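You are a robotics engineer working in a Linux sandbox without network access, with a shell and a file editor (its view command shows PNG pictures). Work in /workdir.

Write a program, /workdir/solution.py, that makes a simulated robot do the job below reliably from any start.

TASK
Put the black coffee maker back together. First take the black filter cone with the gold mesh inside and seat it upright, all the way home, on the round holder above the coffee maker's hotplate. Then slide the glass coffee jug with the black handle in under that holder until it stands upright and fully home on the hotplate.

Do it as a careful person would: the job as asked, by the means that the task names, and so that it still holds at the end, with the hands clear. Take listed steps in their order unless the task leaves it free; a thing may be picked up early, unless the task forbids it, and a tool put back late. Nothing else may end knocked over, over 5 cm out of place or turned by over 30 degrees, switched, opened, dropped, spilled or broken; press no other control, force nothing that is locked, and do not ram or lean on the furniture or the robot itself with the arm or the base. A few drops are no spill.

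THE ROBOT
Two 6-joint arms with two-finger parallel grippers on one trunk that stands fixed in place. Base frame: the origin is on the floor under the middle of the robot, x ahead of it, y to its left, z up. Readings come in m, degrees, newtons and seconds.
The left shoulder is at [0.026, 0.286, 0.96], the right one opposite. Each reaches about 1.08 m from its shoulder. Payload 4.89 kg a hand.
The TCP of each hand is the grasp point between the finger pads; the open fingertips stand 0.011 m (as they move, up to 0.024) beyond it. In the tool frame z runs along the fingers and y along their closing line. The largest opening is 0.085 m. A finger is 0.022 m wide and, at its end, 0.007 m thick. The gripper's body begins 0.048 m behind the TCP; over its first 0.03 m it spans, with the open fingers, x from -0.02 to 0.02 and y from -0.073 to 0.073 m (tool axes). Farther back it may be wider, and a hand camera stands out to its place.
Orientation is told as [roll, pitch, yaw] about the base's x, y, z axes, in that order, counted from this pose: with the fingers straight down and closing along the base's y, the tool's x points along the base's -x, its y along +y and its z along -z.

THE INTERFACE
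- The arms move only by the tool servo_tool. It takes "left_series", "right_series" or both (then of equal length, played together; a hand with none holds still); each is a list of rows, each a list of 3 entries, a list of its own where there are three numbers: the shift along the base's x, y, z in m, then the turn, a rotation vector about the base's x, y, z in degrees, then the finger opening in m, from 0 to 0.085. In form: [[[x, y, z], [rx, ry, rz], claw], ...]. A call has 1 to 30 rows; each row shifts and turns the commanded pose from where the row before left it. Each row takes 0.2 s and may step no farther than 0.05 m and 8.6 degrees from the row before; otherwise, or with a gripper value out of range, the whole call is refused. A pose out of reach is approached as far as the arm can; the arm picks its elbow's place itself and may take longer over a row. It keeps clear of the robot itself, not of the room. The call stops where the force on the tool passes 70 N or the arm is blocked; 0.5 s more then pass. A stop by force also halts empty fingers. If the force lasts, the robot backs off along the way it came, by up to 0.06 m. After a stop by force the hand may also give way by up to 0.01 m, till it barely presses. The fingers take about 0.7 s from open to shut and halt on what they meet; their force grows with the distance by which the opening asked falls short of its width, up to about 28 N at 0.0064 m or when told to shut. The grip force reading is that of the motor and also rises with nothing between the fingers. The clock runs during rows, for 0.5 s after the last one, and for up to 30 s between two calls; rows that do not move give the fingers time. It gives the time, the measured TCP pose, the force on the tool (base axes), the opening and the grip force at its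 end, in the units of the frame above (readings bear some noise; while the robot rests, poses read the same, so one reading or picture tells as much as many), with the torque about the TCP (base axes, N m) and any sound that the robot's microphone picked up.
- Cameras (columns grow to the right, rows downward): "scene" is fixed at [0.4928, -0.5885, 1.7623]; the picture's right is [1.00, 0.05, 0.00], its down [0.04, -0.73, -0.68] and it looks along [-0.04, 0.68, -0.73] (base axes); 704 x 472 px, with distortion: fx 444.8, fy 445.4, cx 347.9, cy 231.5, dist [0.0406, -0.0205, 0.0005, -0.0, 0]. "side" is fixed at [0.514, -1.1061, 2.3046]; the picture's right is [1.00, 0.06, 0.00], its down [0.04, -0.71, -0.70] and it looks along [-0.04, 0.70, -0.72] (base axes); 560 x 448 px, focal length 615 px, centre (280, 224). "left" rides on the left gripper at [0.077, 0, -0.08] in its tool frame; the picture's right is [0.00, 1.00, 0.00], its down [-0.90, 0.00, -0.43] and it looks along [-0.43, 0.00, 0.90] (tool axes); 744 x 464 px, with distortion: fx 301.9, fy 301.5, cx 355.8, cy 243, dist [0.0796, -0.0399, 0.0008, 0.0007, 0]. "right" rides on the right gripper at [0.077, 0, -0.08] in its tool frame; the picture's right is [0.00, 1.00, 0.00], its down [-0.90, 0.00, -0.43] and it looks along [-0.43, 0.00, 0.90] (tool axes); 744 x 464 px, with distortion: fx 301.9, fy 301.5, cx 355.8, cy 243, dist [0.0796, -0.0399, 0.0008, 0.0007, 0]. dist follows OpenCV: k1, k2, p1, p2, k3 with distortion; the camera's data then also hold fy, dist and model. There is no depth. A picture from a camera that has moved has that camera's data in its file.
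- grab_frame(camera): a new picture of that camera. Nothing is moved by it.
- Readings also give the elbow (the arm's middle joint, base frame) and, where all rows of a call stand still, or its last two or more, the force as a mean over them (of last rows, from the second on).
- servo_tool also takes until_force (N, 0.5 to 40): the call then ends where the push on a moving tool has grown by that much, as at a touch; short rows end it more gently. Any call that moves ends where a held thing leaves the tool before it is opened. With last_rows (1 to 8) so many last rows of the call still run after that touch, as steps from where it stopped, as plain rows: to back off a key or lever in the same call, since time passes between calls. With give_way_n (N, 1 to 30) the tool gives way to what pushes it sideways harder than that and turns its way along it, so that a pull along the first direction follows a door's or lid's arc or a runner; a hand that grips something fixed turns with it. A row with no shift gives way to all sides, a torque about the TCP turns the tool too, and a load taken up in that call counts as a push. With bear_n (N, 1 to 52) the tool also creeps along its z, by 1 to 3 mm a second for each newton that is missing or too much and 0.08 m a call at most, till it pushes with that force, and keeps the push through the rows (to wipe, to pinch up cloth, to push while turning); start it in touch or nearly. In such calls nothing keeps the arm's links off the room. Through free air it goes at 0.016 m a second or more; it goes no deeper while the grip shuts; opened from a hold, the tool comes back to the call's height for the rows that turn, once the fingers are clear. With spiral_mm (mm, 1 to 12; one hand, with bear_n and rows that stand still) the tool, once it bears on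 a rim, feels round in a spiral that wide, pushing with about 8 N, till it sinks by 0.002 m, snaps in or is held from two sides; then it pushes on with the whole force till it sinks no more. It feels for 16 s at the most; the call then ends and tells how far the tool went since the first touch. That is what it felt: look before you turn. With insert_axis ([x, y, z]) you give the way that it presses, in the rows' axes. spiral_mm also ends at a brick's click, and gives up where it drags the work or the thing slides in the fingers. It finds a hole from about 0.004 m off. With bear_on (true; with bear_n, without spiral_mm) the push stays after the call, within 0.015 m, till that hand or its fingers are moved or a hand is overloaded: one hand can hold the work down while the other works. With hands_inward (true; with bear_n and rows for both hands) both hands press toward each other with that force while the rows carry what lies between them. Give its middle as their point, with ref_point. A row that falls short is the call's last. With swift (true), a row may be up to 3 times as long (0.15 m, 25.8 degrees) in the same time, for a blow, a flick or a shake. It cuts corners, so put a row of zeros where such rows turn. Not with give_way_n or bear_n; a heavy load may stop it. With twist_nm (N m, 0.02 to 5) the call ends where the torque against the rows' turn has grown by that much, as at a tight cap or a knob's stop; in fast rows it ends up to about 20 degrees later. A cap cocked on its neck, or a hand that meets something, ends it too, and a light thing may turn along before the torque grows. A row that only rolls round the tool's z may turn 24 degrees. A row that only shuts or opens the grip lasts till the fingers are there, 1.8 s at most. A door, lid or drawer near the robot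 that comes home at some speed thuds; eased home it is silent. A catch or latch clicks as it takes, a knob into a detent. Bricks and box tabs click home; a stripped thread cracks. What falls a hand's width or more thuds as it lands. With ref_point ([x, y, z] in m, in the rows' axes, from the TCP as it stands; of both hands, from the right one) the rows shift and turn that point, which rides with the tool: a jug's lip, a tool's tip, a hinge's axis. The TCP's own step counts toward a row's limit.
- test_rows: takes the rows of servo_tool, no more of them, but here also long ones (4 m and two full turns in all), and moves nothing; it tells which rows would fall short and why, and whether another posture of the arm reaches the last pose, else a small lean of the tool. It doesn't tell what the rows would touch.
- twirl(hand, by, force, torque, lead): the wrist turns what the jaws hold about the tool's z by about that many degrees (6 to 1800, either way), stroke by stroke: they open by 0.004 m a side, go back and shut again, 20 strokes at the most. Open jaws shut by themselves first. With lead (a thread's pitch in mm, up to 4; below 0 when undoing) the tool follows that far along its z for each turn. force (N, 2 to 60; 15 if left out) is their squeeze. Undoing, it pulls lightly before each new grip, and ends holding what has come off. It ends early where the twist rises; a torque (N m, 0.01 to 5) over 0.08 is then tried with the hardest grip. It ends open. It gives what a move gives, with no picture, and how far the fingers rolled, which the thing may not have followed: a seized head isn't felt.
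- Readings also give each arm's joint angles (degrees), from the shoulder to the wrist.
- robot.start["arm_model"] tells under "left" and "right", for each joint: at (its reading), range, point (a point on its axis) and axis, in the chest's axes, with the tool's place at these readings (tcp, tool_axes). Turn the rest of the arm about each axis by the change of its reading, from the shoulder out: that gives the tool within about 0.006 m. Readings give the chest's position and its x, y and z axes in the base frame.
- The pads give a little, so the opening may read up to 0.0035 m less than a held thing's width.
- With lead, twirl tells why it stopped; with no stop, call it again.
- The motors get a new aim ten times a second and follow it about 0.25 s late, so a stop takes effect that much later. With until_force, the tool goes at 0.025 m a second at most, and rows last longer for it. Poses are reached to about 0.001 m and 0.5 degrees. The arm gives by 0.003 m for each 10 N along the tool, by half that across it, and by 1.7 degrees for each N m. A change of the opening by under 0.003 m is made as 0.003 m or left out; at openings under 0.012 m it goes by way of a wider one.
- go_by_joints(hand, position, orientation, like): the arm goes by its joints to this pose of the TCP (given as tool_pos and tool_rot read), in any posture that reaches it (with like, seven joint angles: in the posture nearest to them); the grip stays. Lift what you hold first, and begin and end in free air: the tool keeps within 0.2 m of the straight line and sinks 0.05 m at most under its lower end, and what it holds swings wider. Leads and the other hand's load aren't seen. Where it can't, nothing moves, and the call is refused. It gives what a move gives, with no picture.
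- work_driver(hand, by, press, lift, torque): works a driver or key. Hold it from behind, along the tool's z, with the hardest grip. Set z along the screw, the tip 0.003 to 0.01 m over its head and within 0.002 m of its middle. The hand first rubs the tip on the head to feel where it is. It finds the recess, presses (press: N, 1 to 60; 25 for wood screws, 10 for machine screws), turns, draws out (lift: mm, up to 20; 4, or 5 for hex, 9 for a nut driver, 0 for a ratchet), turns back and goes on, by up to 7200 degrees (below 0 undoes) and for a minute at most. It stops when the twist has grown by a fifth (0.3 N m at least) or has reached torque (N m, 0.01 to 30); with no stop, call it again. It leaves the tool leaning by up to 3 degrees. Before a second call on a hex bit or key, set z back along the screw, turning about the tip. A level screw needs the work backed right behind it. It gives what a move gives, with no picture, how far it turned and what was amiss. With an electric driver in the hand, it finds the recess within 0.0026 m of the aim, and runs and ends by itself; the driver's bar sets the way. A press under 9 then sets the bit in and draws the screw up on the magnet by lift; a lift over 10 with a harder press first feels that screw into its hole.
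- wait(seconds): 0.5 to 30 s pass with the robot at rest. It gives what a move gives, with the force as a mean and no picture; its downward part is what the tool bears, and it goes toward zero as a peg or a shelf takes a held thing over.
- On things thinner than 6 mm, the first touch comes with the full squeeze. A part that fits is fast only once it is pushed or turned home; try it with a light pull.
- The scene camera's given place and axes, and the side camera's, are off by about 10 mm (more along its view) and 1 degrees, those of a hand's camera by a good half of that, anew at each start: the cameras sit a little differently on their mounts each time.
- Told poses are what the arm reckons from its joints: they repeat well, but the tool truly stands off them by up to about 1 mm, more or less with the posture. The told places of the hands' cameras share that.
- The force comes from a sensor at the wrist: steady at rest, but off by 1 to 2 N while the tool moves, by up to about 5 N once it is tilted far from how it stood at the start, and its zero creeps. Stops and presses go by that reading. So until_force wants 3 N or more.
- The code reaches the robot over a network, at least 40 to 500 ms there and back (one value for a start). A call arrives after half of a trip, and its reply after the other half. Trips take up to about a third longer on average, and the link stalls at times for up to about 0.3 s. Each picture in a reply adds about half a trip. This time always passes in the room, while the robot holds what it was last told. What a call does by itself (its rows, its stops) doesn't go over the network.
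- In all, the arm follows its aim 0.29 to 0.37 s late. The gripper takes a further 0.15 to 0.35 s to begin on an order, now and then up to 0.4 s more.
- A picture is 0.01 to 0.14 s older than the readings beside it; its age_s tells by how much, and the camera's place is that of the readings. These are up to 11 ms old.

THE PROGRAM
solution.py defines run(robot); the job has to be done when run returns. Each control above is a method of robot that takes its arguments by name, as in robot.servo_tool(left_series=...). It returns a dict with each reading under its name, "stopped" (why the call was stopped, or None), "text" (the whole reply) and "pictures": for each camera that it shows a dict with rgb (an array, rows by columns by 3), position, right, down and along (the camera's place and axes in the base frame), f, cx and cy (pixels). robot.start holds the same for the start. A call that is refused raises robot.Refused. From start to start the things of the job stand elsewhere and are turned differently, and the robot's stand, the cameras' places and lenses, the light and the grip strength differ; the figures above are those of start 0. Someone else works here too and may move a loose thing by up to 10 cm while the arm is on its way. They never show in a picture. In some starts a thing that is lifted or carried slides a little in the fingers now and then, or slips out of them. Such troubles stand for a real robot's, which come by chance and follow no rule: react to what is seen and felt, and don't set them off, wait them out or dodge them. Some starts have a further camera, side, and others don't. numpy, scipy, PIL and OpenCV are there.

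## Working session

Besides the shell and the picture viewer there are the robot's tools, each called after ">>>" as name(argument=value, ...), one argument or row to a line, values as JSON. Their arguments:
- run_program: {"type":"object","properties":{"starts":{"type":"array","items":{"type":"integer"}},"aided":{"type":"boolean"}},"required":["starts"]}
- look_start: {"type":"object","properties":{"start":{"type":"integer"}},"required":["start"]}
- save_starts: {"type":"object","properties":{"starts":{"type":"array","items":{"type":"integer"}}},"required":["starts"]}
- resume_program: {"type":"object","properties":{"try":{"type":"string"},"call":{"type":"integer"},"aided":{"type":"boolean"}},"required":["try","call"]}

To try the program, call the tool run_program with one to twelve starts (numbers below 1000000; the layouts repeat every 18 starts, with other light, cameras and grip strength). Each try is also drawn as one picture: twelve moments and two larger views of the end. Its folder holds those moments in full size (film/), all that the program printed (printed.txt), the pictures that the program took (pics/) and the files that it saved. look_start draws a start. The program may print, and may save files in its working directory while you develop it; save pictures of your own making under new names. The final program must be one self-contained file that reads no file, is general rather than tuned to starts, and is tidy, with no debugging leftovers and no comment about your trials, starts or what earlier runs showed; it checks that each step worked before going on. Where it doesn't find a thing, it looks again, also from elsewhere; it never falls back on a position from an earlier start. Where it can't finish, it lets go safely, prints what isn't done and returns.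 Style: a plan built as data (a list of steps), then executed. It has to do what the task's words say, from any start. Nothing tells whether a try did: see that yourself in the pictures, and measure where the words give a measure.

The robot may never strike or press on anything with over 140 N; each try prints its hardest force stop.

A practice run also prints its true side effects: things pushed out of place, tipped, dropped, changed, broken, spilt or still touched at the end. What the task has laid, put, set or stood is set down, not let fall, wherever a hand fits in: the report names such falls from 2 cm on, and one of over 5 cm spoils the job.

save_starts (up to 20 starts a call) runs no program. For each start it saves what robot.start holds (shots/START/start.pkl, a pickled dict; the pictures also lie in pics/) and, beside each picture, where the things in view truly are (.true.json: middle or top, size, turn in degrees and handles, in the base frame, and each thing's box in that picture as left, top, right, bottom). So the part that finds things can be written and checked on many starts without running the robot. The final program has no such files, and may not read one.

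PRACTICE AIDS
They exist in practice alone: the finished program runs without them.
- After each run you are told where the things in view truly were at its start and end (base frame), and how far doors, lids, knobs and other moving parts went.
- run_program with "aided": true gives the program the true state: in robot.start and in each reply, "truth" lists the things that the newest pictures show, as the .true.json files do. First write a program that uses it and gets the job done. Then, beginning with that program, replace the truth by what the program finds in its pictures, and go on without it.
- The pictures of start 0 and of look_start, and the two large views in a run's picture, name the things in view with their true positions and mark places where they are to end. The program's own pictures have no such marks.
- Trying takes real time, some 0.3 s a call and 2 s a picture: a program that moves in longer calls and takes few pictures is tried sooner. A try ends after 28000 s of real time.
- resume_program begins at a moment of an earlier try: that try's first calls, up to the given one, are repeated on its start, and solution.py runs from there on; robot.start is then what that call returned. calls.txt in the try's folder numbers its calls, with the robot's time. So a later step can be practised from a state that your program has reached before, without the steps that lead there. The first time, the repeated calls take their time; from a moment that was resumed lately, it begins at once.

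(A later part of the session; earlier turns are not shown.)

View /workdir/dev/m1.png

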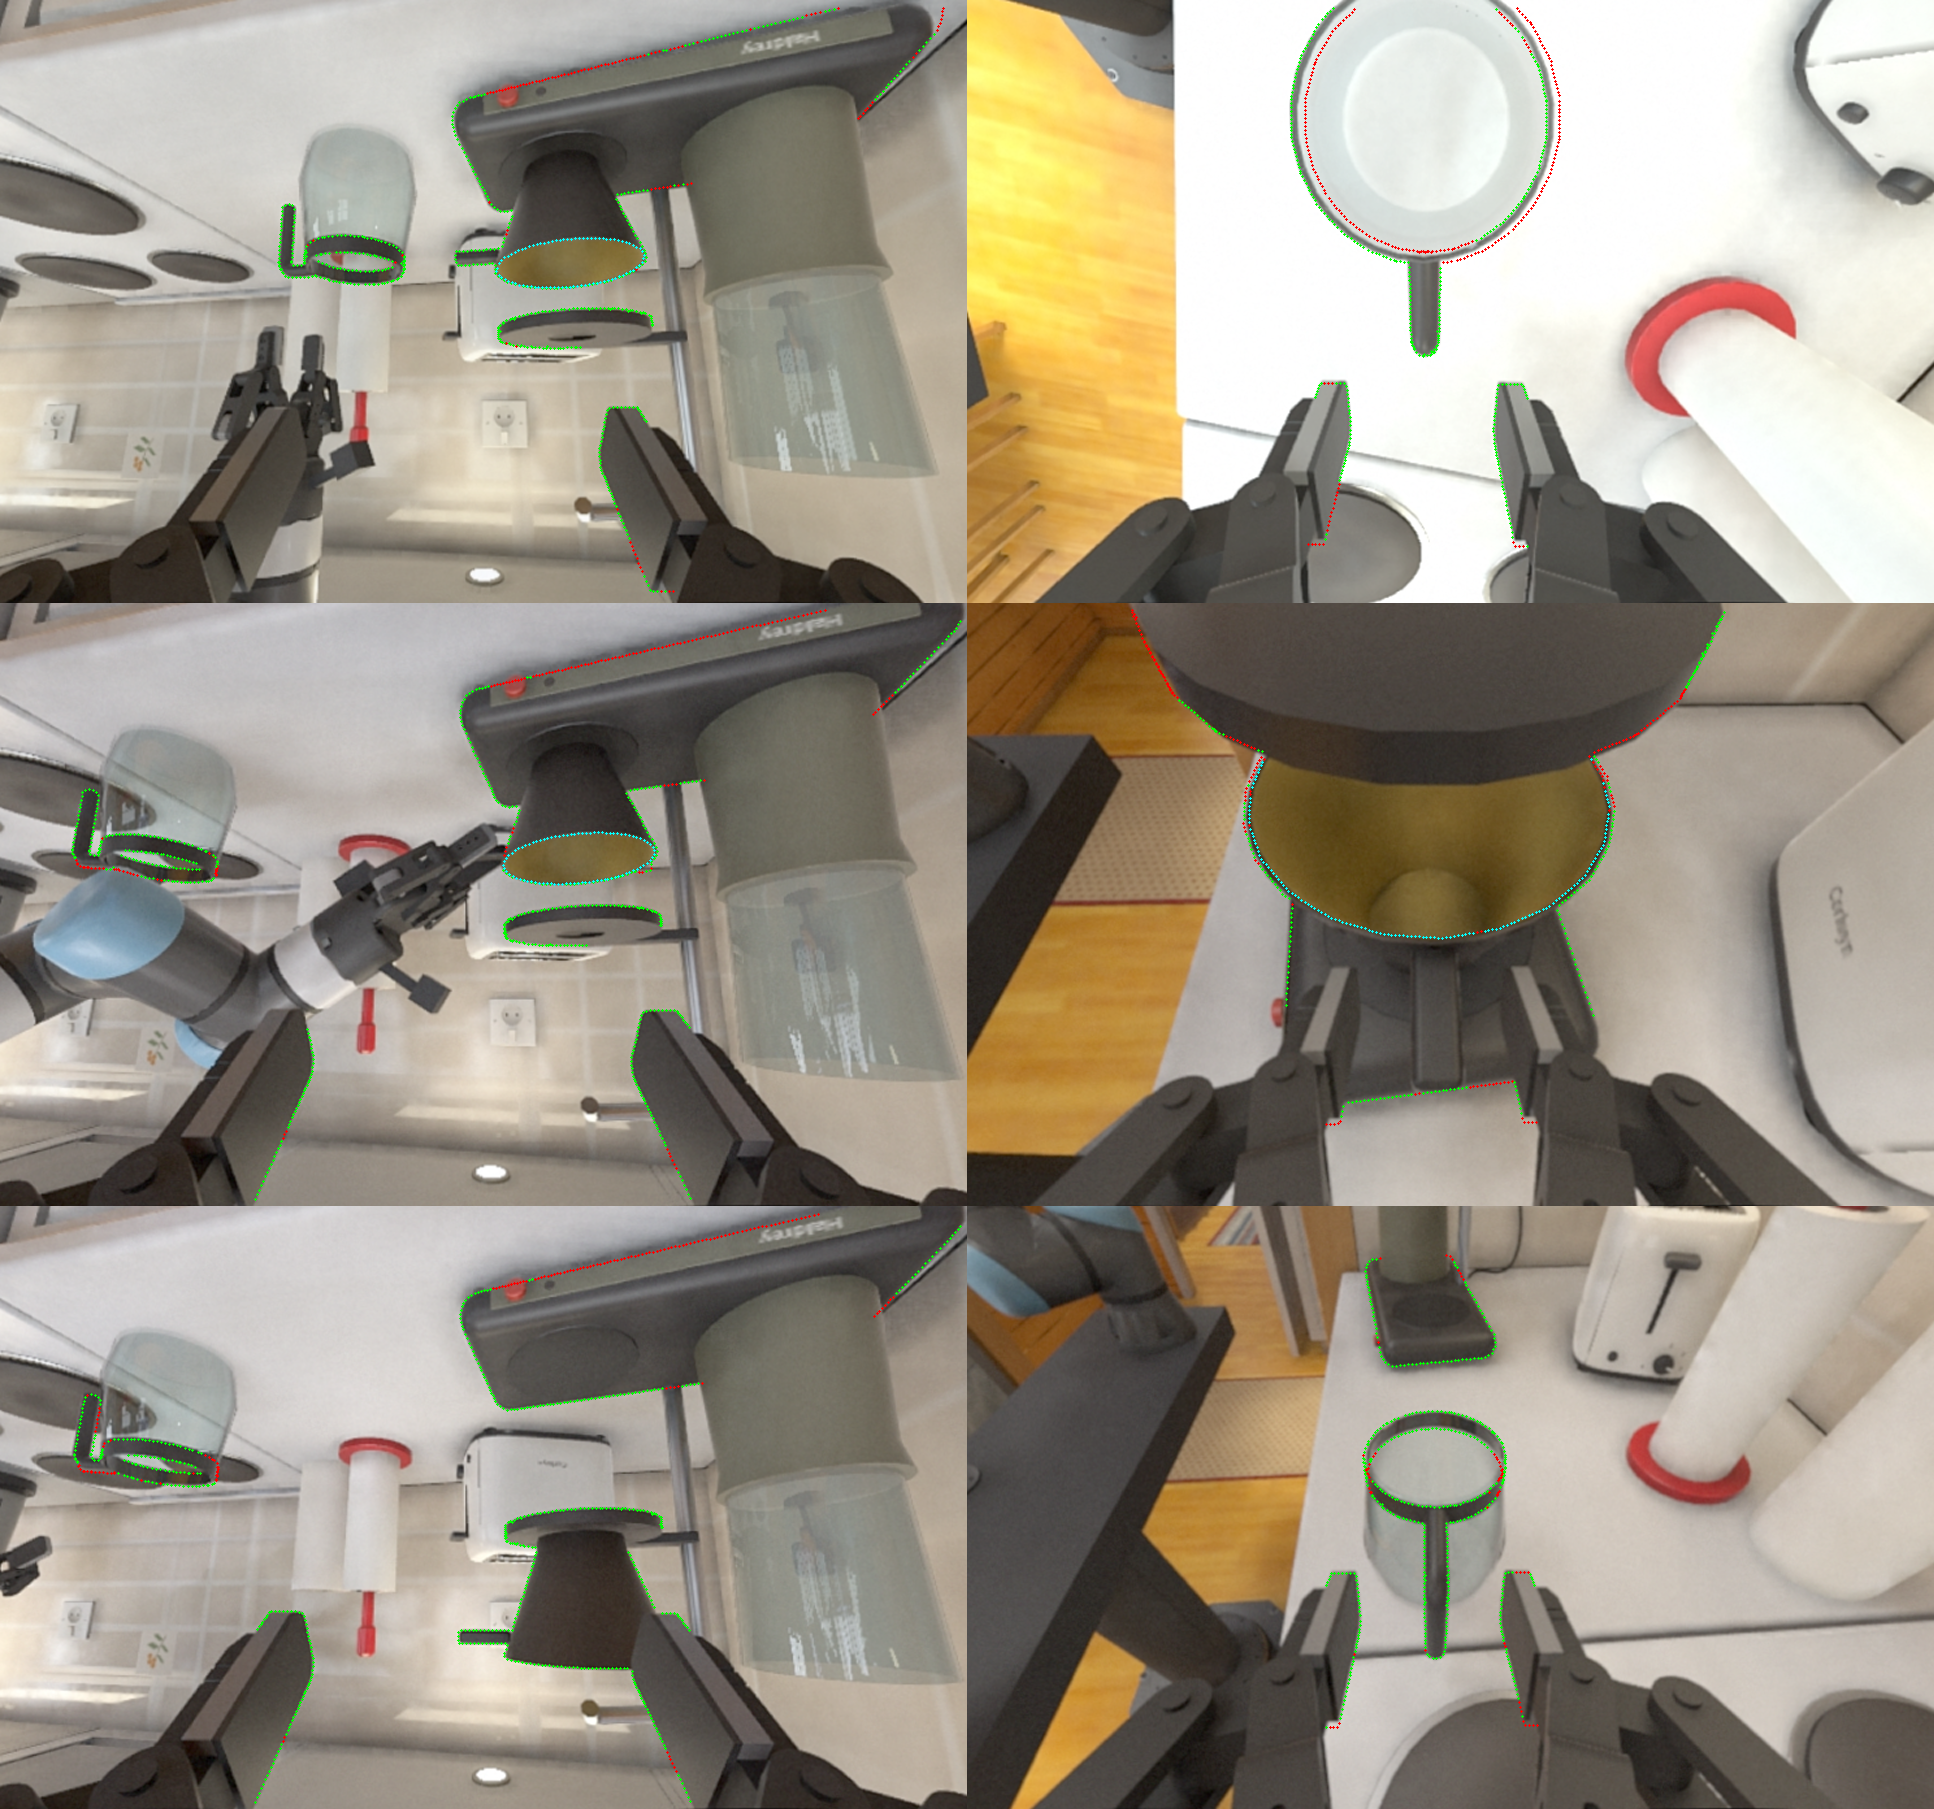

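```bash
cd /workdir && cat -n dev/main.py | sed -n 1,340p
```

```text
     1	"""Puts the coffee maker back together: the filter cone onto its holder, then the jug onto the hotplate.
     2	
     3	The right hand does the work while the left one watches from the front. Things are found by fitting
     4	their outlines to the pictures of both hand cameras, which are first calibrated on their own fingers
     5	and on the coffee maker. Poses are 4 x 4 matrices in the base frame; lengths are in m, angles in degrees.
     6	"""
     7	from collections import Counter, namedtuple
     8	
     9	import cv2
    10	import numpy as np
    11	from scipy.spatial.transform import Rotation
    12	
    13	inverse = np.linalg.inv
    14	HANDS = ("left", "right")
    15	UP = np.array([0.0, 0.0, 1.0])
    16	OPEN = 0.085
    17	
    18	COUNTER_Z = 0.9
    19	HOTPLATE = 0.04    # heights above the counter
    20	HOLDER = 0.198
    21	
    22	
    23	class Trouble(Exception):
    24	    """A step went wrong in a way that another attempt may mend."""
    25	
    26	
    27	# ---------------------------------------------------------------- geometry
    28	
    29	def turn(axis, angle):
    30	    return Rotation.from_euler(axis, angle, degrees=True).as_matrix()
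    31	
    32	
    33	def pose(position=(0, 0, 0), rotation=np.eye(3)):
    34	    result = np.eye(4)
    35	    result[:3, :3], result[:3, 3] = rotation, position
    36	    return result
    37	
    38	
    39	def upright(position, yaw):
    40	    return pose(position, turn("z", yaw))
    41	
    42	
    43	def aim(azimuth, tilt):
    44	    """Tool axes with the camera on the azimuth's side and the fingers leaning that way from straight down."""
    45	    return turn("z", azimuth) @ turn("y", -tilt) @ np.diag([1.0, -1.0, -1.0])
    46	
    47	
    48	def twist(six):
    49	    return pose(six[:3], Rotation.from_rotvec(six[3:]).as_matrix())
    50	
    51	
    52	def untwist(frame):
    53	    return np.r_[frame[:3, 3], Rotation.from_matrix(frame[:3, :3]).as_rotvec()]
    54	
    55	
    56	def apply(frame, points):
    57	    return np.asarray(points) @ frame[:3, :3].T + frame[:3, 3]
    58	
    59	
    60	def yaw_of(frame):
    61	    return np.degrees(np.arctan2(frame[1, 0], frame[0, 0]))
    62	
    63	
    64	def tilt_of(frame):
    65	    return np.degrees(np.arccos(np.clip(frame[2, 2], -1, 1)))
    66	
    67	
    68	def near(one, other, distance, angle):
    69	    gap = untwist(inverse(one) @ other)
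    70	    return np.linalg.norm(gap[:3]) <= distance and np.degrees(np.linalg.norm(gap[3:])) <= angle
    71	
    72	
    73	def span(half, step):
    74	    return step * np.arange(-round(half / step), round(half / step) + 1)
    75	
    76	
    77	def grid(*axes):
    78	    return np.stack(np.meshgrid(*axes, indexing="ij"), axis=-1).reshape(-1, len(axes))
    79	
    80	
    81	# ---------------------------------------------------------------- shapes of the things
    82	
    83	class Shape:
    84	    """A dark thing as convex parts: those round about its z axis, other outlined ones, and ones that only hide."""
    85	
    86	    def __init__(self, turned=(), outlined=(), hiding=(), gold_rim=np.zeros((0, 3))):
    87	        parts = [*turned, *outlined, *hiding]
    88	        self.turned, self.outlined = len(turned), len(turned) + len(outlined)
    89	        self.bounds = np.cumsum([0] + [len(part) for part in parts])
    90	        self.points = np.vstack(parts + [gold_rim])
    91	        self.rim = np.arange(self.bounds[-1], len(self.points))
    92	
    93	
    94	def circle(radius, height, count=24, x=0.0):
    95	    angle = np.linspace(0, 2 * np.pi, count, endpoint=False)
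    96	    return np.c_[x + radius * np.cos(angle), radius * np.sin(angle), np.full(count, height)]
    97	
    98	
    99	def rounded(corners, radius):
   100	    ball = np.vstack([circle(radius * np.cos(a), radius * np.sin(a), 12) for a in np.radians(span(90, 30))])
   101	    return np.vstack([corner + ball for corner in np.array(corners)])
   102	
   103	
   104	def hoop(inner, outer, low, high):
   105	    rims = np.stack([circle(radius, height) for radius in (inner, outer) for height in (low, high)], axis=1)
   106	    return [np.vstack([rims[k - 1], rims[k]]) for k in range(len(rims))]
   107	
   108	
   109	def gripper(opening):
   110	    shut = max(OPEN - opening, 0)
   111	    tip = 0.0104 + 0.013 * (1 - (1 - shut / OPEN) ** 2)
   112	    inner, outer = 0.0421 - shut / 2, 0.0487 - shut / 2
   113	    pads = [np.vstack([grid((-0.0107, 0.0107), (inner, outer), (tip - 0.0369, tip - 0.0029)),
   114	                       grid((-0.0078, 0.0078), (inner, outer), [tip])])]
   115	    links = [np.vstack([grid((-0.008, 0.008), (outer, outer + 0.004), [tip - 0.006]),
   116	                        grid((-0.014, 0.014), (outer, outer + 0.012), [tip - 0.04])]),
   117	             np.vstack([grid((-0.019, 0.019), (inner + 0.002, outer + 0.025), [tip - 0.042]),
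   118	                        grid((-0.019, 0.019), (0, 0.07), [-0.09])])]
   119	    pads, links = (parts + [part * (1, -1, 1) for part in parts] for parts in (pads, links))
   120	    body = [np.vstack([circle(0.04, -0.07), circle(0.04, -0.28)]), grid((-0.058, 0), (-0.015, 0.015), (-0.085, -0.125))]
   121	    return Shape(outlined=pads, hiding=links + body)
   122	
   123	
   124	# Each frame lies on the thing's round axis at its foot; x points along the handle, or out of the machine's open side.
   125	JUG_HANDLE = [(0.05, 0, 0.1161), (0.0877, 0, 0.1123), (0.0952, 0, 0.1022), (0.0978, 0, 0.0382)]
   126	SHAPES = {
   127	    "machine": Shape(turned=hoop(0.0199, 0.0617, HOLDER - 0.0097, HOLDER),
   128	                     outlined=[rounded(grid((-0.2162, 0.0665), (-0.0627, 0.0619), (0.0199, 0.0224)), 0.0175)],
   129	                     hiding=[np.vstack([circle(0.052, height, x=-0.16) for height in (HOTPLATE, 0.17)]),
   130	                             grid((-0.085, 0), (0.045, 0.075), (0.186, HOLDER))]),
   131	    "filter": Shape(turned=[np.vstack([circle(0.0306, 0), circle(0.0638, 0.0953)])],
   132	                    outlined=[grid((0.05, 0.0988), (-0.0058, 0.0058), (0.0761, 0.0853))],
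   133	                    gold_rim=circle(0.0621, 0.0953)),
   134	    "jug": Shape(turned=hoop(0.0463, 0.0468, 0.1083, 0.1235),
   135	                 outlined=[rounded(ends, 0.0065) for ends in zip(JUG_HANDLE, JUG_HANDLE[1:])]),
   136	}
   137	
   138	
   139	# ---------------------------------------------------------------- seeing
   140	
   141	NEAREST_DEPTH = 0.004
   142	DIRECTIONS = 16
   143	EDGE_SPREAD = 3.0   # px
   144	CHANCE = 0.35       # share of an outline that may meet edges by chance
   145	
   146	# How far a fit may shift along and turn about each of a body's own axes (m, radians).
   147	MOUNTED = (0.006, 0.006, 0.006, 0.01, 0.01, 0.01)
   148	STANDING = (0.02, 0.02, 1e-4, 1e-4, 1e-4, 0.3)
   149	SETTLED = (0.002, 0.002, 1e-4, 1e-4, 1e-4, 0.01)
   150	LOOSE = (0.02, 0.02, 0.01, 0.1, 0.1, 0.1)
   151	GRIPPED = (0.01, 0.002, 0.01, 0.02, 0.2, 0.02)
   152	
   153	
   154	def camera_pose(picture):
   155	    u, _, vt = np.linalg.svd(np.c_[picture["right"], picture["down"], picture["along"]])
   156	    return pose(picture["position"], u @ vt)
   157	
   158	
   159	class View:
   160	    """One picture of a hand camera, straightened, with the camera's nominal pose and both grippers as they stood."""
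   161	
   162	    def __init__(self, hand, picture, nominal, grippers):
   163	        self.hand, self.nominal, self.grippers = hand, nominal, grippers
   164	        focal = np.array([picture["f"], picture.get("fy", picture["f"])])
   165	        self.focal, self.centre = 1.04 * focal, np.array([picture["cx"], picture["cy"]])
   166	        lens, ideal = (np.vstack([np.c_[np.diag(f), self.centre], UP]) for f in (focal, self.focal))
   167	        rgb = np.asarray(picture["rgb"], np.float32)
   168	        self.size = np.array(rgb.shape[1::-1])
   169	        distortion = np.array(picture.get("dist", np.zeros(5)), float)
   170	        maps = cv2.initUndistortRectifyMap(lens, distortion, None, ideal, rgb.shape[1::-1], cv2.CV_32FC1)
   171	        rgb = cv2.remap(rgb, *maps, cv2.INTER_CUBIC, borderMode=cv2.BORDER_REPLICATE)
   172	        rgb = cv2.GaussianBlur(np.maximum(rgb, 0), (0, 0), 0.7)
   173	        self.grey = rgb.mean(axis=2)
   174	        self.not_gold = rgb[..., 2] - rgb[..., :2].min(axis=2)
   175	        self.maps = None
   176	
   177	    def pixels(self, local):
   178	        return local[..., :2] / np.maximum(local[..., 2:], NEAREST_DEPTH) * self.focal + self.centre
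   179	
   180	    def inside(self, at):
   181	        return np.all((at >= 5) & (at < self.size - 5), axis=-1)
   182	
   183	    def index(self, at):
   184	        at = np.round(np.clip(at, 0, self.size - 1)).astype(int)
   185	        return at[..., 1], at[..., 0]
   186	
   187	    def edge_near(self, at, normals, gold):
   188	        """How clear an edge (0..1) that faces along each normal lies within three pixels."""
   189	        if self.maps is None:
   190	            level = cv2.erode(self.grey, np.ones((3, 3), np.uint8)) + 15
   191	            disc = cv2.getStructuringElement(cv2.MORPH_ELLIPSE, (7, 7))
   192	            maps = []
   193	            for image, scale in ((self.grey, 1.0), (self.not_gold, 0.6)):
   194	                dx, dy = (cv2.Sobel(image, cv2.CV_32F, *order) / 4 for order in ((1, 0), (0, 1)))
   195	                size = np.hypot(dx, dy)
   196	                clear = (255 * np.clip((size / (scale * level) - 0.1) / 0.3, 0, 1)).astype(np.uint8)
   197	                for angle in np.linspace(0, 2 * np.pi, DIRECTIONS, endpoint=False):
   198	                    facing = dx * float(np.cos(angle)) + dy * float(np.sin(angle)) > 0.93 * size
   199	                    maps.append(cv2.dilate(clear * facing, disc))
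   200	            self.maps = np.array(maps)
   201	        facing = np.round(np.arctan2(normals[:, 1], normals[:, 0]) * DIRECTIONS / (2 * np.pi)).astype(int)
   202	        return self.maps[(facing % DIRECTIONS + DIRECTIONS * gold, *self.index(at))] / 255
   203	
   204	    def match(self, at, normals, gold, reach):
   205	        """For each outline point: how far along its normal the picture has its edge, and how clear that is."""
   206	        steps = span(reach + 1.5, 0.5)
   207	        x, y = (at[:, None] + steps[:, None] * normals[:, None]).transpose(2, 0, 1).astype(np.float32)
   208	        grey, tint = (cv2.remap(image, x, y, cv2.INTER_LINEAR, borderMode=cv2.BORDER_REPLICATE)
   209	                      for image in (self.grey, self.not_gold))
   210	        profile = np.where(gold[:, None], tint, grey)
   211	        rise = profile[:, 4:] - profile[:, :-4]
   212	        clear = rise / (np.where(gold[:, None], 0.6, 1) * (grey[:, :-4] + 15))
   213	        peak = (rise[:, 1:-1] >= rise[:, :-2]) & (rise[:, 1:-1] > rise[:, 2:])
   214	        offsets = steps[3:-3]
   215	        merit = peak * np.clip(clear[:, 1:-1], 0, 0.5) * np.exp(-(offsets / reach) ** 2)
   216	        rows, best = np.arange(len(at)), merit.argmax(axis=1)
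   217	        before, top, after = (rise[rows, best + k] for k in range(3))
   218	        offset = offsets[best] + 0.25 * (before - after) / np.minimum(before - 2 * top + after, -1e-6)
   219	        weight = np.clip((clear[rows, best + 1] - 0.1) / 0.25, 0, 1) * (merit[rows, best] > 0)
   220	        return np.where(weight > 0, offset, 0), weight
   221	
   222	
   223	def silhouettes(view, shape, frame, count=None):
   224	    """(depth, corner numbers, corner pixels) of each part of a shape whose frame is given in the camera's axes."""
   225	    local = apply(frame, shape.points)
   226	    at = np.clip(view.pixels(local), -2e4, 2e4).astype(np.float32)
   227	    hulls = [low + cv2.convexHull(at[low:high], returnPoints=False).ravel()
   228	             for low, high in list(zip(shape.bounds, shape.bounds[1:]))[:count]]
   229	    return [(float(local[hull, 2].mean()), hull, at[hull]) for hull in hulls]
   230	
   231	
   232	def paint(depth, parts):
   233	    for distance, _, corners in sorted(parts, key=lambda part: -part[0]):
   234	        if distance > 0:
   235	            cv2.fillConvexPoly(depth, np.round(corners * 16).astype(np.int32), distance, shift=4)
   236	    return depth
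   237	
   238	
   239	def outline(view, shape, frame, others, turned_only=False):
   240	    """Points of a shape, three pixels apart, where the picture should show an edge, and their outward normals.
   241	
   242	    Edges in front of or behind other dark parts are left out; the gold rim counts wherever nothing hides it.
   243	    """
   244	    parts = silhouettes(view, shape, frame, shape.turned if turned_only else None)
   245	    dark = paint(others.copy(), parts)
   246	    loops = [hull for _, hull, _ in parts[:shape.outlined]]
   247	    if len(shape.rim) and inverse(frame)[2, 3] > shape.points[shape.rim[0], 2] + 0.015:
   248	        loops.append(shape.rim[::-1])
   249	    first, second = np.concatenate(loops), np.concatenate([np.roll(loop, -1) for loop in loops])
   250	    local = apply(frame, shape.points)
   251	    along = view.pixels(local[second]) - view.pixels(local[first])
   252	    length = np.linalg.norm(along, axis=1) * (np.minimum(local[first, 2], local[second, 2]) > 0.03)
   253	    ends = np.cumsum(length)
   254	    marks = np.arange(1.5, ends[-1], 3.0)
   255	    k = np.searchsorted(ends, marks)
   256	    share = ((ends[k] - marks) / length[k])[:, None]
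   257	    points = shape.points[first[k]] * share + shape.points[second[k]] * (1 - share)
   258	    normals, gold = np.c_[along[k, 1], -along[k, 0]] / length[k, None], first[k] >= shape.bounds[-1]
   259	    local = apply(frame, points)
   260	    at = view.pixels(local)
   261	    keep = view.inside(at)
   262	    for outward, cover in ((1.8, dark), (3.5, dark), (-3.5, others)):
   263	        beside = view.index(at + outward * normals)
   264	        keep &= np.where(gold, others[beside] > local[:, 2], np.isinf(cover[beside]))
   265	    return points[keep], normals[keep], gold[keep]
   266	
   267	
   268	class Scene:
   269	    """Where the things stand and how the hand cameras sit on their mounts, as found in the pictures."""
   270	
   271	    def __init__(self):
   272	        self.poses = {}
   273	        self.mounts = {hand: np.eye(4) for hand in HANDS}
   274	
   275	    def to_camera(self, view):
   276	        return inverse(view.nominal @ self.mounts[view.hand])
   277	
   278	    def bodies(self, view):
   279	        """Shape and frame, in the camera's axes, of the grippers (by hand) and of the things found (by name)."""
   280	        known = {**view.grippers, **{name: (SHAPES[name], frame) for name, frame in self.poses.items()}}
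   281	        return {name: (shape, self.to_camera(view) @ frame) for name, (shape, frame) in known.items()}
   282	
   283	    def others(self, view, name):
   284	        """Depth picture of all bodies but one."""
   285	        parts = [part for other, body in self.bodies(view).items() if other != name for part in silhouettes(view, *body)]
   286	        return paint(np.full(view.grey.shape, np.inf, np.float32), parts)
   287	
   288	    def measure(self, view, name, reach):
   289	        """Edge misfits of one body in one view, their weights, and how they change with its pose and the mount."""
   290	        shape, frame = self.bodies(view)[name]
   291	        points, normals, gold = outline(view, shape, frame, self.others(view, name))
   292	        if not len(points):
   293	            return np.zeros(0), np.zeros(0), np.zeros((0, 6)), np.zeros((0, 6))
   294	        local = apply(frame, points)
   295	        misfit, weight = view.match(view.pixels(local), normals, gold, reach)
   296	        across = normals * view.focal / local[:, 2:]
   297	        slope = np.c_[across, -(across * local[:, :2]).sum(axis=1) / local[:, 2]]
   298	        in_body = slope @ frame[:3, :3]
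   299	        return misfit, weight, np.c_[in_body, np.cross(points, in_body)], np.c_[-slope, np.cross(slope, local)]
   300	
   301	    def fit(self, views, freedom):
   302	        """Adjusts things (by name) and mounts (by hand) to the edges, each within its given freedom."""
   303	        names = list(freedom)
   304	        store = {name: self.mounts if name in HANDS else self.poses for name in names}
   305	        before = {name: inverse(store[name][name]) for name in names}
   306	        stiffness = np.concatenate([freedom[name] for name in names]) ** -2.0
   307	        for reach in (8, 6, 4, 3, 2.5, 2.5):
   308	            matrix = np.diag(stiffness)
   309	            pull = -stiffness * np.concatenate([untwist(before[name] @ store[name][name]) for name in names])
   310	            for view, name in ((view, name) for view in views for name in names if name in (view.hand, *SHAPES)):
   311	                misfit, weight, by_pose, by_mount = self.measure(view, name, reach)
   312	                slopes = np.hstack([by_mount if other == view.hand else by_pose * (other == name) for other in names])
   313	                weight = weight / (1 + (2.5 * misfit / reach) ** 2) / EDGE_SPREAD ** 2
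   314	                matrix += slopes.T @ (slopes * weight[:, None])
   315	                pull += slopes.T @ (weight * misfit)
   316	            for name, step in zip(names, np.linalg.solve(matrix, pull).reshape(-1, 6)):
   317	                store[name][name] = store[name][name] @ twist(step)
   318	
   319	    def agreement(self, views, name):
   320	        """How many outline points should show, and how many of them lie on an edge."""
   321	        misfit, weight = (np.concatenate(part) for part in zip(*(self.measure(view, name, 2.5)[:2] for view in views)))
   322	        return len(misfit), float(weight @ np.exp(-(misfit / 2) ** 2))
   323	
   324	    def evidence(self, views, name):
   325	        count, met = self.agreement(views, name)
   326	        return met - CHANCE * count
   327	
   328	    def scan(self, views, name, frames, shifts, turned_only=False):
   329	        """Rough evidence for a body at each of the frames, moved by each of the shifts (base axes)."""
   330	        scores = np.zeros((len(frames), len(shifts)))
   331	        for view in views:
   332	            shape = view.grippers[name][0] if name in HANDS else SHAPES[name]
   333	            to_camera, others = self.to_camera(view), self.others(view, name)
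   334	            moves = (shifts @ to_camera[:3, :3].T)[:, None]
   335	            for k, frame in enumerate(frames):
   336	                points, normals, gold = outline(view, shape, to_camera @ frame, others, turned_only)
   337	                at = view.pixels(apply(to_camera @ frame, points) + moves)
   338	                scores[k] += ((view.edge_near(at, normals, gold) - CHANCE) * view.inside(at)).sum(axis=1)
   339	        return scores
   340	
```

```bash
cd /workdir && cat -n dev/main.py | sed -n 340,760p
```

```text
   340	
   341	    def best_of(self, views, name, frames, shifts, freedom):
   342	        """Sets a thing to the likeliest of the shifted frames, refines that and returns its evidence."""
   343	        scores = self.scan(views, name, frames, shifts)
   344	        k, j = np.unravel_index(scores.argmax(), scores.shape)
   345	        self.poses[name] = pose(shifts[j]) @ frames[k]
   346	        self.fit(views, {name: freedom})
   347	        return self.evidence(views, name)
   348	
   349	    def find_mount(self, views, hand):
   350	        """Calibrates a camera on the open fingers that it sees."""
   351	        views = [view for view in views if view.hand == hand]
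   352	        shifts = grid(span(0.0195, 0.0015), span(0.0195, 0.0015), span(0.018, 0.003))
   353	        self.mounts[hand] = np.eye(4)
   354	        scores = sum(self.scan([view], hand, [view.grippers[hand][1]], shifts @ view.nominal[:3, :3].T) for view in views)
   355	        self.mounts[hand] = pose(-shifts[scores.argmax()])
   356	        self.fit(views, {hand: MOUNTED})
   357	
   358	    def search(self, views, name, cells):
   359	        """Looks for an upright thing within 3 cm of any of the cells; a thing that is not found has no pose."""
   360	        former_yaw = yaw_of(self.poses.pop(name, np.eye(4)))
   361	        shifts = grid(span(0.03, 0.003), span(0.03, 0.003), [0])
   362	        scores = self.scan(views, name, [pose(cell) for cell in cells], shifts, turned_only=True).ravel()
   363	        places = (np.array(cells)[:, None] + shifts).reshape(-1, 3)
   364	        found = []
   365	        while len(found) < 3 and scores.max() > 0:
   366	            place = places[scores.argmax()]
   367	            scores[np.linalg.norm(places - place, axis=1) < 0.025] = 0
   368	            frames = [upright(place, former_yaw + change) for change in sorted(span(176, 4), key=abs)]
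   369	            evidence = self.best_of(views, name, frames, grid(span(0.002, 0.002), span(0.002, 0.002), [0]), STANDING)
   370	            found.append((evidence, self.poses.pop(name)))
   371	        evidence, frame = max(found, key=lambda candidate: candidate[0], default=(0, None))
   372	        if evidence > 20:
   373	            self.poses[name] = frame
   374	        return name in self.poses
   375	
   376	    def confirm(self, views, name, freedom):
   377	        """Refines a thing's pose if the pictures clearly show it about there."""
   378	        former = self.poses[name]
   379	        self.fit(views, {name: freedom})
   380	        count, met = self.agreement(views, name)
   381	        confirmed = met > 0.55 * count + 10 and near(former, self.poses[name], 0.003, 2)
   382	        if not confirmed:
   383	            self.poses[name] = former
   384	        return confirmed
   385	
   386	    def track(self, views, name, tool):
   387	        """Follows a held thing, which can have turned and shifted between the pads."""
   388	        if self.confirm(views, name, GRIPPED):
   389	            return
   390	        expected, unmoved = self.poses[name], self.evidence(views, name)
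   391	        frames = [tool @ pose(rotation=turn("y", angle)) @ inverse(tool) @ expected for angle in span(24, 2)]
   392	        shifts = grid(span(0.016, 0.002), [0], span(0.016, 0.002)) @ tool[:3, :3].T
   393	        if self.best_of(views, name, frames, shifts, GRIPPED) < max(unmoved, 20):
   394	            self.poses[name] = expected
   395	
   396	
   397	# ---------------------------------------------------------------- moving
   398	
   399	def wrist_azimuth(rotation):
   400	    """The side that the camera is on, counted so that turns between two values stay within the wrist's range."""
   401	    return (np.degrees(np.arctan2(rotation[0, 1], -rotation[1, 1])) - 20) % 360 + 20
   402	
   403	
   404	def between(start, goal, count, pivot):
   405	    """Tool poses on the way to a goal; the pivot (a point in the tool's axes) goes straight."""
   406	    azimuths = [wrist_azimuth(frame[:3, :3]) for frame in (start, goal)]
   407	    first, last = (turn("z", -azimuth) @ frame[:3, :3] for azimuth, frame in zip(azimuths, (start, goal)))
   408	    lean = Rotation.from_matrix(last @ first.T).as_rotvec()
   409	    way = []
   410	    for share in np.linspace(0, 1, count + 1):
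   411	        rotation = turn("z", np.interp(share, (0, 1), azimuths)) @ Rotation.from_rotvec(share * lean).as_matrix() @ first
   412	        way.append(pose((1 - share) * apply(start, pivot) + share * apply(goal, pivot) - rotation @ pivot, rotation))
   413	    return way
   414	
   415	
   416	def strides(way):
   417	    """Shift and turn from each pose to the next, as an array of rows by 2 by 3."""
   418	    return np.array([(b[:3, 3] - a[:3, 3], Rotation.from_matrix(b[:3, :3] @ a[:3, :3].T).as_rotvec(degrees=True))
   419	                     for a, b in zip(way, way[1:])])
   420	
   421	
   422	class Arms:
   423	    def __init__(self, robot):
   424	        self.robot, self.readings = robot, robot.start
   425	        self.claws = {hand: OPEN for hand in HANDS}
   426	        self.cameras = {}
   427	
   428	    def tool(self, hand="right"):
   429	        rotation = turn("xyz", self.readings[hand + "_tool_rot"]) @ aim(180, 0)
   430	        return pose(self.readings[hand + "_tool_pos"], rotation)
   431	
   432	    def opening(self, hand="right"):
   433	        return self.readings[hand + "_opening"]
   434	
   435	    def move(self, goals, step=0.035, pivot=np.zeros(3), **guard):
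   436	        """Moves the hands to their goals; tells whether they got there without being stopped."""
   437	        def ways(count):
   438	            return {hand: strides(between(self.tool(hand), goal, count, pivot)) for hand, goal in goals.items()}
   439	
   440	        longest = np.linalg.norm(np.vstack(list(ways(40).values())), axis=2).max(axis=0)
   441	        count = int(40 * max(longest / (step, 8))) + 1
   442	        series = {hand + "_series": [[*stride.tolist(), self.claws[hand]] for stride in (*way, np.zeros((2, 3)))]
   443	                  for hand, way in ways(count).items()}
   444	        for first in range(0, count + 1, 30):
   445	            self.readings = self.robot.servo_tool(**{key: rows[first:first + 30] for key, rows in series.items()}, **guard)
   446	            if self.readings["stopped"]:
   447	                return False
   448	        return all(near(self.tool(hand), goal, 0.006, 3) for hand, goal in goals.items())
   449	
   450	    def go(self, **goals):
   451	        """A move through free air."""
   452	        if not self.move(goals):
   453	            raise Trouble("an arm did not get where it was sent")
   454	
   455	    def grip(self, opening):
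   456	        self.claws["right"] = opening
   457	        self.readings = self.robot.servo_tool(right_series=[[[0, 0, 0], [0, 0, 0], opening]] * 3)
   458	
   459	    def look(self):
   460	        grippers = {hand: (gripper(self.opening(hand)), self.tool(hand)) for hand in HANDS}
   461	        views = []
   462	        for hand in HANDS:
   463	            picture = self.robot.grab_frame(camera=hand)["pictures"][hand]
   464	            on_tool = self.cameras.setdefault(hand, inverse(self.tool(hand)) @ camera_pose(picture))
   465	            views.append(View(hand, picture, self.tool(hand) @ on_tool, grippers))
   466	        return views
   467	
   468	
   469	# ---------------------------------------------------------------- the job
   470	
   471	# Places are given in the lane's frame: it starts on the counter under the holder and its x axis leads out of
   472	# the machine's open side, swung toward the robot so that the wrist stays out from under the cooker hood.
   473	LANE_SWING = -9
   474	CRUISE = 0.2          # the hand travels at this height: over the jug, with the wrist under the wall cupboards
   475	HUB = (0.27, 0, CRUISE)
   476	WAITING_PLACE = (0.4, 0, 0)
   477	
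   478	FIRST_LOOKOUTS = [    # base frame, short of the counter: (left, right)
   479	    (pose((0.3, 0.2, 1.32), aim(180, -10)), pose((0.33, -0.12, 1.3), aim(195, -5))),
   480	    (pose((0.3, 0.08, 1.3), aim(195, -25)), pose((0.33, -0.25, 1.28), aim(215, -20))),
   481	]
   482	WATCH = pose((0.07, -0.24, 0.27), aim(264, -52))
   483	SURVEY = [            # (left, right)
   484	    (pose((-0.01, -0.22, 0.35), aim(270, -15)), pose((0.29, -0.15, 0.3), aim(260, 0))),
   485	    (pose((0.05, -0.22, 0.26), aim(295, -35)), pose((0.23, -0.04, 0.27), aim(170, 35))),
   486	    (WATCH, pose((0.2, 0, 0.22), aim(180, 57))),
   487	]
   488	LOOKOUTS = [pose((0.3, -0.12, CRUISE), aim(270, -15)), pose((0.48, 0, CRUISE), aim(180, 55)),
   489	            pose((0.18, 0, CRUISE), aim(180, 55)), pose((0.42, -0.1, CRUISE), aim(240, -20))]
   490	
   491	# Tool poses in the frame of the thing; all of them pinch the handle.
   492	FILTER_GRASP = pose((0.086, 0, 0.084), aim(180, 57))
   493	JUG_GRASP = pose((0.09, 0, 0.11), aim(180, 65))
   494	JUG_TOP_GRASPS = [pose((0.073, 0, 0.119), aim(azimuth, 0)) for azimuth in (180, 0)]
   495	HANDLE_CLAW = 0.045
   496	EMPTY = 0.007         # an opening below this holds no handle
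   497	
   498	# Where the foot of a carried thing passes, as (distance out, height); the last leg is a touch-down.
   499	FILTER_WAY = [(0.135, 0.065), (0.16, 0.1), (0.16, 0.228), (0.09, 0.228), (0.055, 0.221), (0, 0.212)]
   500	JUG_WAY = [(0.165, 0.052), (0.11, 0.052), (0.055, 0.051), (0, 0.05)]
   501	HOME_TOLERANCE = 0.003
   502	CARRY_FORCE = 6
   503	TOUCH_FORCE = 4
   504	
   505	
   506	class Job:
   507	    def __init__(self, robot):
   508	        self.arms, self.scene = Arms(robot), Scene()
   509	        self.poses = self.scene.poses
   510	        self.calibrated = False
   511	        self.held, self.in_hand = None, None
   512	
   513	    # where things are
   514	
   515	    def lane(self):
   516	        return self.poses["machine"] @ upright((0, 0, 0), LANE_SWING)
   517	
   518	    def in_lane(self, name):
   519	        return inverse(self.lane()) @ self.poses[name]
   520	
   521	    def distance_out(self, name):
   522	        return np.linalg.norm(self.in_lane(name)[:2, 3])
   523	
   524	    def cells(self, name):
   525	        """The places where a loose thing can stand."""
   526	        cells = [grid(span(0.06, 0.06), span(0.06, 0.06), [HOTPLATE]), grid(0.36 + span(0.3, 0.06), span(0.24, 0.06), [0])]
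   527	        if name == "filter":
   528	            cells.append(grid((-0.03, 0.03), (-0.03, 0.03), [HOLDER]))
   529	        return apply(self.lane(), np.vstack(cells))
   530	
   531	    def locate(self, views, name):
   532	        """Updates a standing thing; one that should show but does not is forgotten unless it shows elsewhere."""
   533	        if name in self.poses:
   534	            if self.scene.agreement(views, name)[0] < 60 or self.scene.search(views, name, [self.poses[name][:3, 3]]) \
   535	                    and self.scene.confirm(views, name, STANDING):
   536	                return
   537	        self.scene.search(views, name, self.cells(name))
   538	
   539	    def observe(self):
   540	        views = self.arms.look()
   541	        if self.held:
   542	            self.poses[self.held] = self.arms.tool() @ self.in_hand
   543	            self.scene.track(views, self.held, self.arms.tool())
   544	            self.in_hand = inverse(self.arms.tool()) @ self.poses[self.held]
   545	        if not self.scene.confirm(views, "machine", SETTLED):
   546	            former = self.poses["machine"]
   547	            if not self.scene.search(views, "machine", apply(former, grid(span(0.12, 0.06), span(0.12, 0.06), [0]))):
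   548	                self.poses["machine"] = former
   549	        if not self.held:
   550	            for name in ("filter", "jug"):
   551	                self.locate(views, name)
   552	        return views
   553	
   554	    # handling
   555	
   556	    def travel(self, goal):
   557	        """Takes the empty right hand to a goal at cruising height or above; it turns only where there is room."""
   558	        tool, hub = self.arms.tool(), apply(self.lane(), HUB)
   559	        if tool[2, 3] < hub[2] - 0.005:
   560	            self.back_off()
   561	        if not near(pose(rotation=tool[:3, :3]), pose(rotation=goal[:3, :3]), 1, 25):
   562	            self.arms.go(right=pose(hub, tool[:3, :3]))
   563	            self.arms.go(right=pose(hub, goal[:3, :3]))
   564	        self.arms.go(right=goal)
   565	
   566	    def stand_off(self, tool):
   567	        """The pose behind a grasp, at cruising height or above."""
   568	        behind = tool @ pose((0, 0, -0.08))
   569	        behind[2, 3] = max(behind[2, 3], apply(self.lane(), HUB)[2])
   570	        return behind
   571	
   572	    def back_off(self):
   573	        tool = self.arms.tool()
   574	        self.arms.go(right=tool @ pose((0, 0, -0.045)))
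   575	        self.arms.go(right=self.stand_off(tool))
   576	
   577	    def take(self, name, grasp):
   578	        """Closes on a thing's handle, looking at each stage of the approach whether it still stands there."""
   579	        seen = self.poses[name]
   580	        self.travel(self.stand_off(seen @ grasp))
   581	        self.arms.grip(HANDLE_CLAW)
   582	        for gap in (0.045, 0, None):
   583	            self.observe()
   584	            if name not in self.poses or not near(seen, self.poses[name], 0.012 if gap else 0.006, 6):
   585	                raise Trouble(f"the {name} is no longer where it was seen")
   586	            if gap is not None:
   587	                seen = self.poses[name]
   588	                if not self.arms.move({"right": seen @ grasp @ pose((0, 0, -gap))}, 0.01, until_force=TOUCH_FORCE):
   589	                    raise Trouble(f"the hand met something on its way to the {name}")
   590	        self.arms.grip(0)
   591	        if not EMPTY < self.arms.opening() < 0.02:
   592	            raise Trouble(f"the fingers did not close on the handle of the {name}")
   593	        self.held, self.in_hand = name, inverse(self.arms.tool()) @ self.poses[name]
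   594	
   595	    def bring(self, goal, step=0.01, force=CARRY_FORCE):
   596	        """One guarded move of the held thing to a pose in the lane's frame; tells whether it met nothing."""
   597	        tool = self.lane() @ goal @ inverse(self.in_hand)
   598	        free = self.arms.move({"right": tool}, step, self.in_hand[:3, 3], until_force=force)
   599	        if self.arms.opening() < EMPTY:
   600	            name, self.held = self.held, None
   601	            raise Trouble(f"the {name} slipped out of the fingers")
   602	        self.poses[self.held] = self.arms.tool() @ self.in_hand
   603	        return free
   604	
   605	    def carry(self, goal, tolerance=0.004):
   606	        """Brings the held thing to a pose, making up for what it is seen to have slid in the fingers."""
   607	        start = self.in_lane(self.held)
   608	        for _ in range(4):
   609	            free = self.bring(goal)
   610	            self.observe()
   611	            if near(self.in_lane(self.held), goal, tolerance, 2):
   612	                return
   613	            if not free:
   614	                self.bring(start)
   615	                self.observe()
   616	        raise Trouble(f"the {self.held} could not be carried on")
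   617	
   618	    def lift(self, height):
   619	        here = self.in_lane(self.held)
   620	        self.carry(upright((*here[:2, 3], height), yaw_of(here)))
   621	
   622	    def set_down(self, place):
   623	        """Lowers the held thing on to a place until that bears it, lets go and looks from a little way off."""
   624	        x, y, height = place
   625	        yaw = yaw_of(self.in_lane(self.held))
   626	        self.carry(upright((x, y, height + 0.006), yaw), 0.0015)
   627	        self.bring(upright((x, y, height - 0.006), yaw), 0.002, TOUCH_FORCE)
   628	        self.release()
   629	
   630	    def release(self):
   631	        self.held = None
   632	        self.arms.grip(HANDLE_CLAW)
   633	        self.back_off()
   634	        self.observe()
   635	
   636	    def recover(self):
   637	        """After trouble: sets down what is still held, on the nearest level that bears it, and looks again."""
   638	        if "machine" not in self.poses:
   639	            return
   640	        if self.held:
   641	            here, out = self.in_lane(self.held), self.distance_out(self.held)
   642	            x, y, height = here[:3, 3]
   643	            level = 0 if out > 0.04 else HOLDER if height > HOLDER - 0.02 else HOTPLATE
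   644	            if level == 0 and out < 0.16:
   645	                x, y = 0.16, 0
   646	                self.bring(upright((x, y, height), yaw_of(here)))
   647	            self.bring(upright((x, y, level - 0.006), yaw_of(here)), 0.004, TOUCH_FORCE)
   648	        self.release()
   649	
   650	    # the steps and their checks
   651	
   652	    def find_machine(self):
   653	        cells = grid(0.62 + span(0.18, 0.06), 0.15 + span(0.3, 0.06), [COUNTER_Z])
   654	        views = []
   655	        for lookout in (None, *FIRST_LOOKOUTS):
   656	            if lookout:
   657	                self.arms.go(left=lookout[0], right=lookout[1])
   658	            views += self.arms.look()
   659	            for hand in HANDS:
   660	                self.scene.find_mount(views, hand)
   661	            if self.scene.search(views, "machine", cells):
   662	                break
   663	        else:
   664	            raise Trouble("the coffee maker is not in sight")
   665	        for name in ("filter", "jug"):
   666	            self.locate(views, name)
   667	        for left, right in SURVEY:
   668	            self.arms.go(left=self.lane() @ left, right=self.lane() @ right)
   669	            views += self.arms.look()
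   670	        for hand in HANDS:
   671	            self.scene.find_mount(views, hand)
   672	        for _ in range(2):
   673	            self.scene.fit(views, {**dict.fromkeys(HANDS, MOUNTED), **dict.fromkeys(self.poses, STANDING)})
   674	        count, met = self.scene.agreement(views, "machine")
   675	        if met < 0.5 * count:
   676	            self.poses.clear()
   677	            raise Trouble("the pictures of the coffee maker do not agree")
   678	        self.calibrated = True
   679	        for name in ("filter", "jug"):
   680	            self.locate(views[-4:], name)
   681	
   682	    def machine_found(self):
   683	        return self.calibrated
   684	
   685	    def find_things(self):
   686	        views = []
   687	        for lookout in LOOKOUTS:
   688	            self.travel(self.lane() @ lookout)
   689	            views += self.observe()
   690	            for name in {"filter", "jug"} - set(self.poses):
   691	                self.locate(views, name)
   692	            if self.things_found():
   693	                return
   694	
   695	    def things_found(self):
   696	        return "filter" in self.poses and "jug" in self.poses
   697	
   698	    def make_way(self):
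   699	        grasp = next(grasp for grasp in JUG_TOP_GRASPS if 50 < wrist_azimuth((self.poses["jug"] @ grasp)[:3, :3]) < 345)
   700	        self.take("jug", grasp)
   701	        self.lift(0.02)
   702	        above = np.add(WAITING_PLACE, 0.02 * UP)
   703	        self.carry(upright(above, yaw_of(self.in_lane("jug"))), 0.008)
   704	        self.carry(upright(above, 0), 0.008)
   705	        self.set_down(WAITING_PLACE)
   706	
   707	    def way_made(self):
   708	        jug = self.in_lane("jug")
   709	        if jug[2, 3] > HOTPLATE / 2:
   710	            return True
   711	        return abs(yaw_of(jug)) < 22 and (self.filter_seated() or jug[0, 3] > 0.38)
   712	
   713	    def seat_filter(self):
   714	        self.take("filter", FILTER_GRASP)
   715	        if self.in_lane("filter")[2, 3] > HOLDER - 0.02:
   716	            self.lift(HOLDER + 0.008)
   717	        else:
   718	            self.lift(FILTER_WAY[0][1])
   719	            for out, height in FILTER_WAY:
   720	                self.carry(pose((out, 0, height)))
   721	        self.set_down((0, 0, HOLDER))
   722	
   723	    def stands_home(self, name, height):
   724	        frame = self.in_lane(name)
   725	        return np.linalg.norm(frame[:3, 3] - height * UP) < HOME_TOLERANCE and tilt_of(frame) < 3
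   726	
   727	    def filter_seated(self):
   728	        return self.stands_home("filter", HOLDER)
   729	
   730	    def slide_jug_in(self):
   731	        self.take("jug", JUG_GRASP)
   732	        self.lift(JUG_WAY[0][1])
   733	        for out, height in JUG_WAY:
   734	            if out < self.distance_out("jug"):
   735	                self.carry(pose((out, 0, height)))
   736	        self.set_down((0, 0, HOTPLATE))
   737	
   738	    def jug_home(self):
   739	        return self.stands_home("jug", HOTPLATE)
   740	
   741	    def withdraw(self):
   742	        self.travel(self.lane() @ pose(HUB, aim(180, 57)))
   743	        self.observe()
   744	
   745	    def hands_clear(self):
   746	        return np.linalg.norm(self.arms.tool()[:3, 3] - apply(self.lane(), HUB)) < 0.01
   747	
   748	
   749	Step = namedtuple("Step", "aim act is_done attempts")
   750	
   751	PLAN = [
   752	    Step("find the coffee maker and calibrate the cameras", Job.find_machine, Job.machine_found, 3),
   753	    Step("find the filter and the jug", Job.find_things, Job.things_found, 4),
   754	    Step("stand the jug out of the way, handle outward", Job.make_way, Job.way_made, 8),
   755	    Step("seat the filter on its holder", Job.seat_filter, Job.filter_seated, 8),
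   756	    Step("slide the jug home on the hotplate", Job.slide_jug_in, Job.jug_home, 8),
   757	    Step("draw the hand clear", Job.withdraw, Job.hands_clear, 4),
   758	]
   759	
   760	
```

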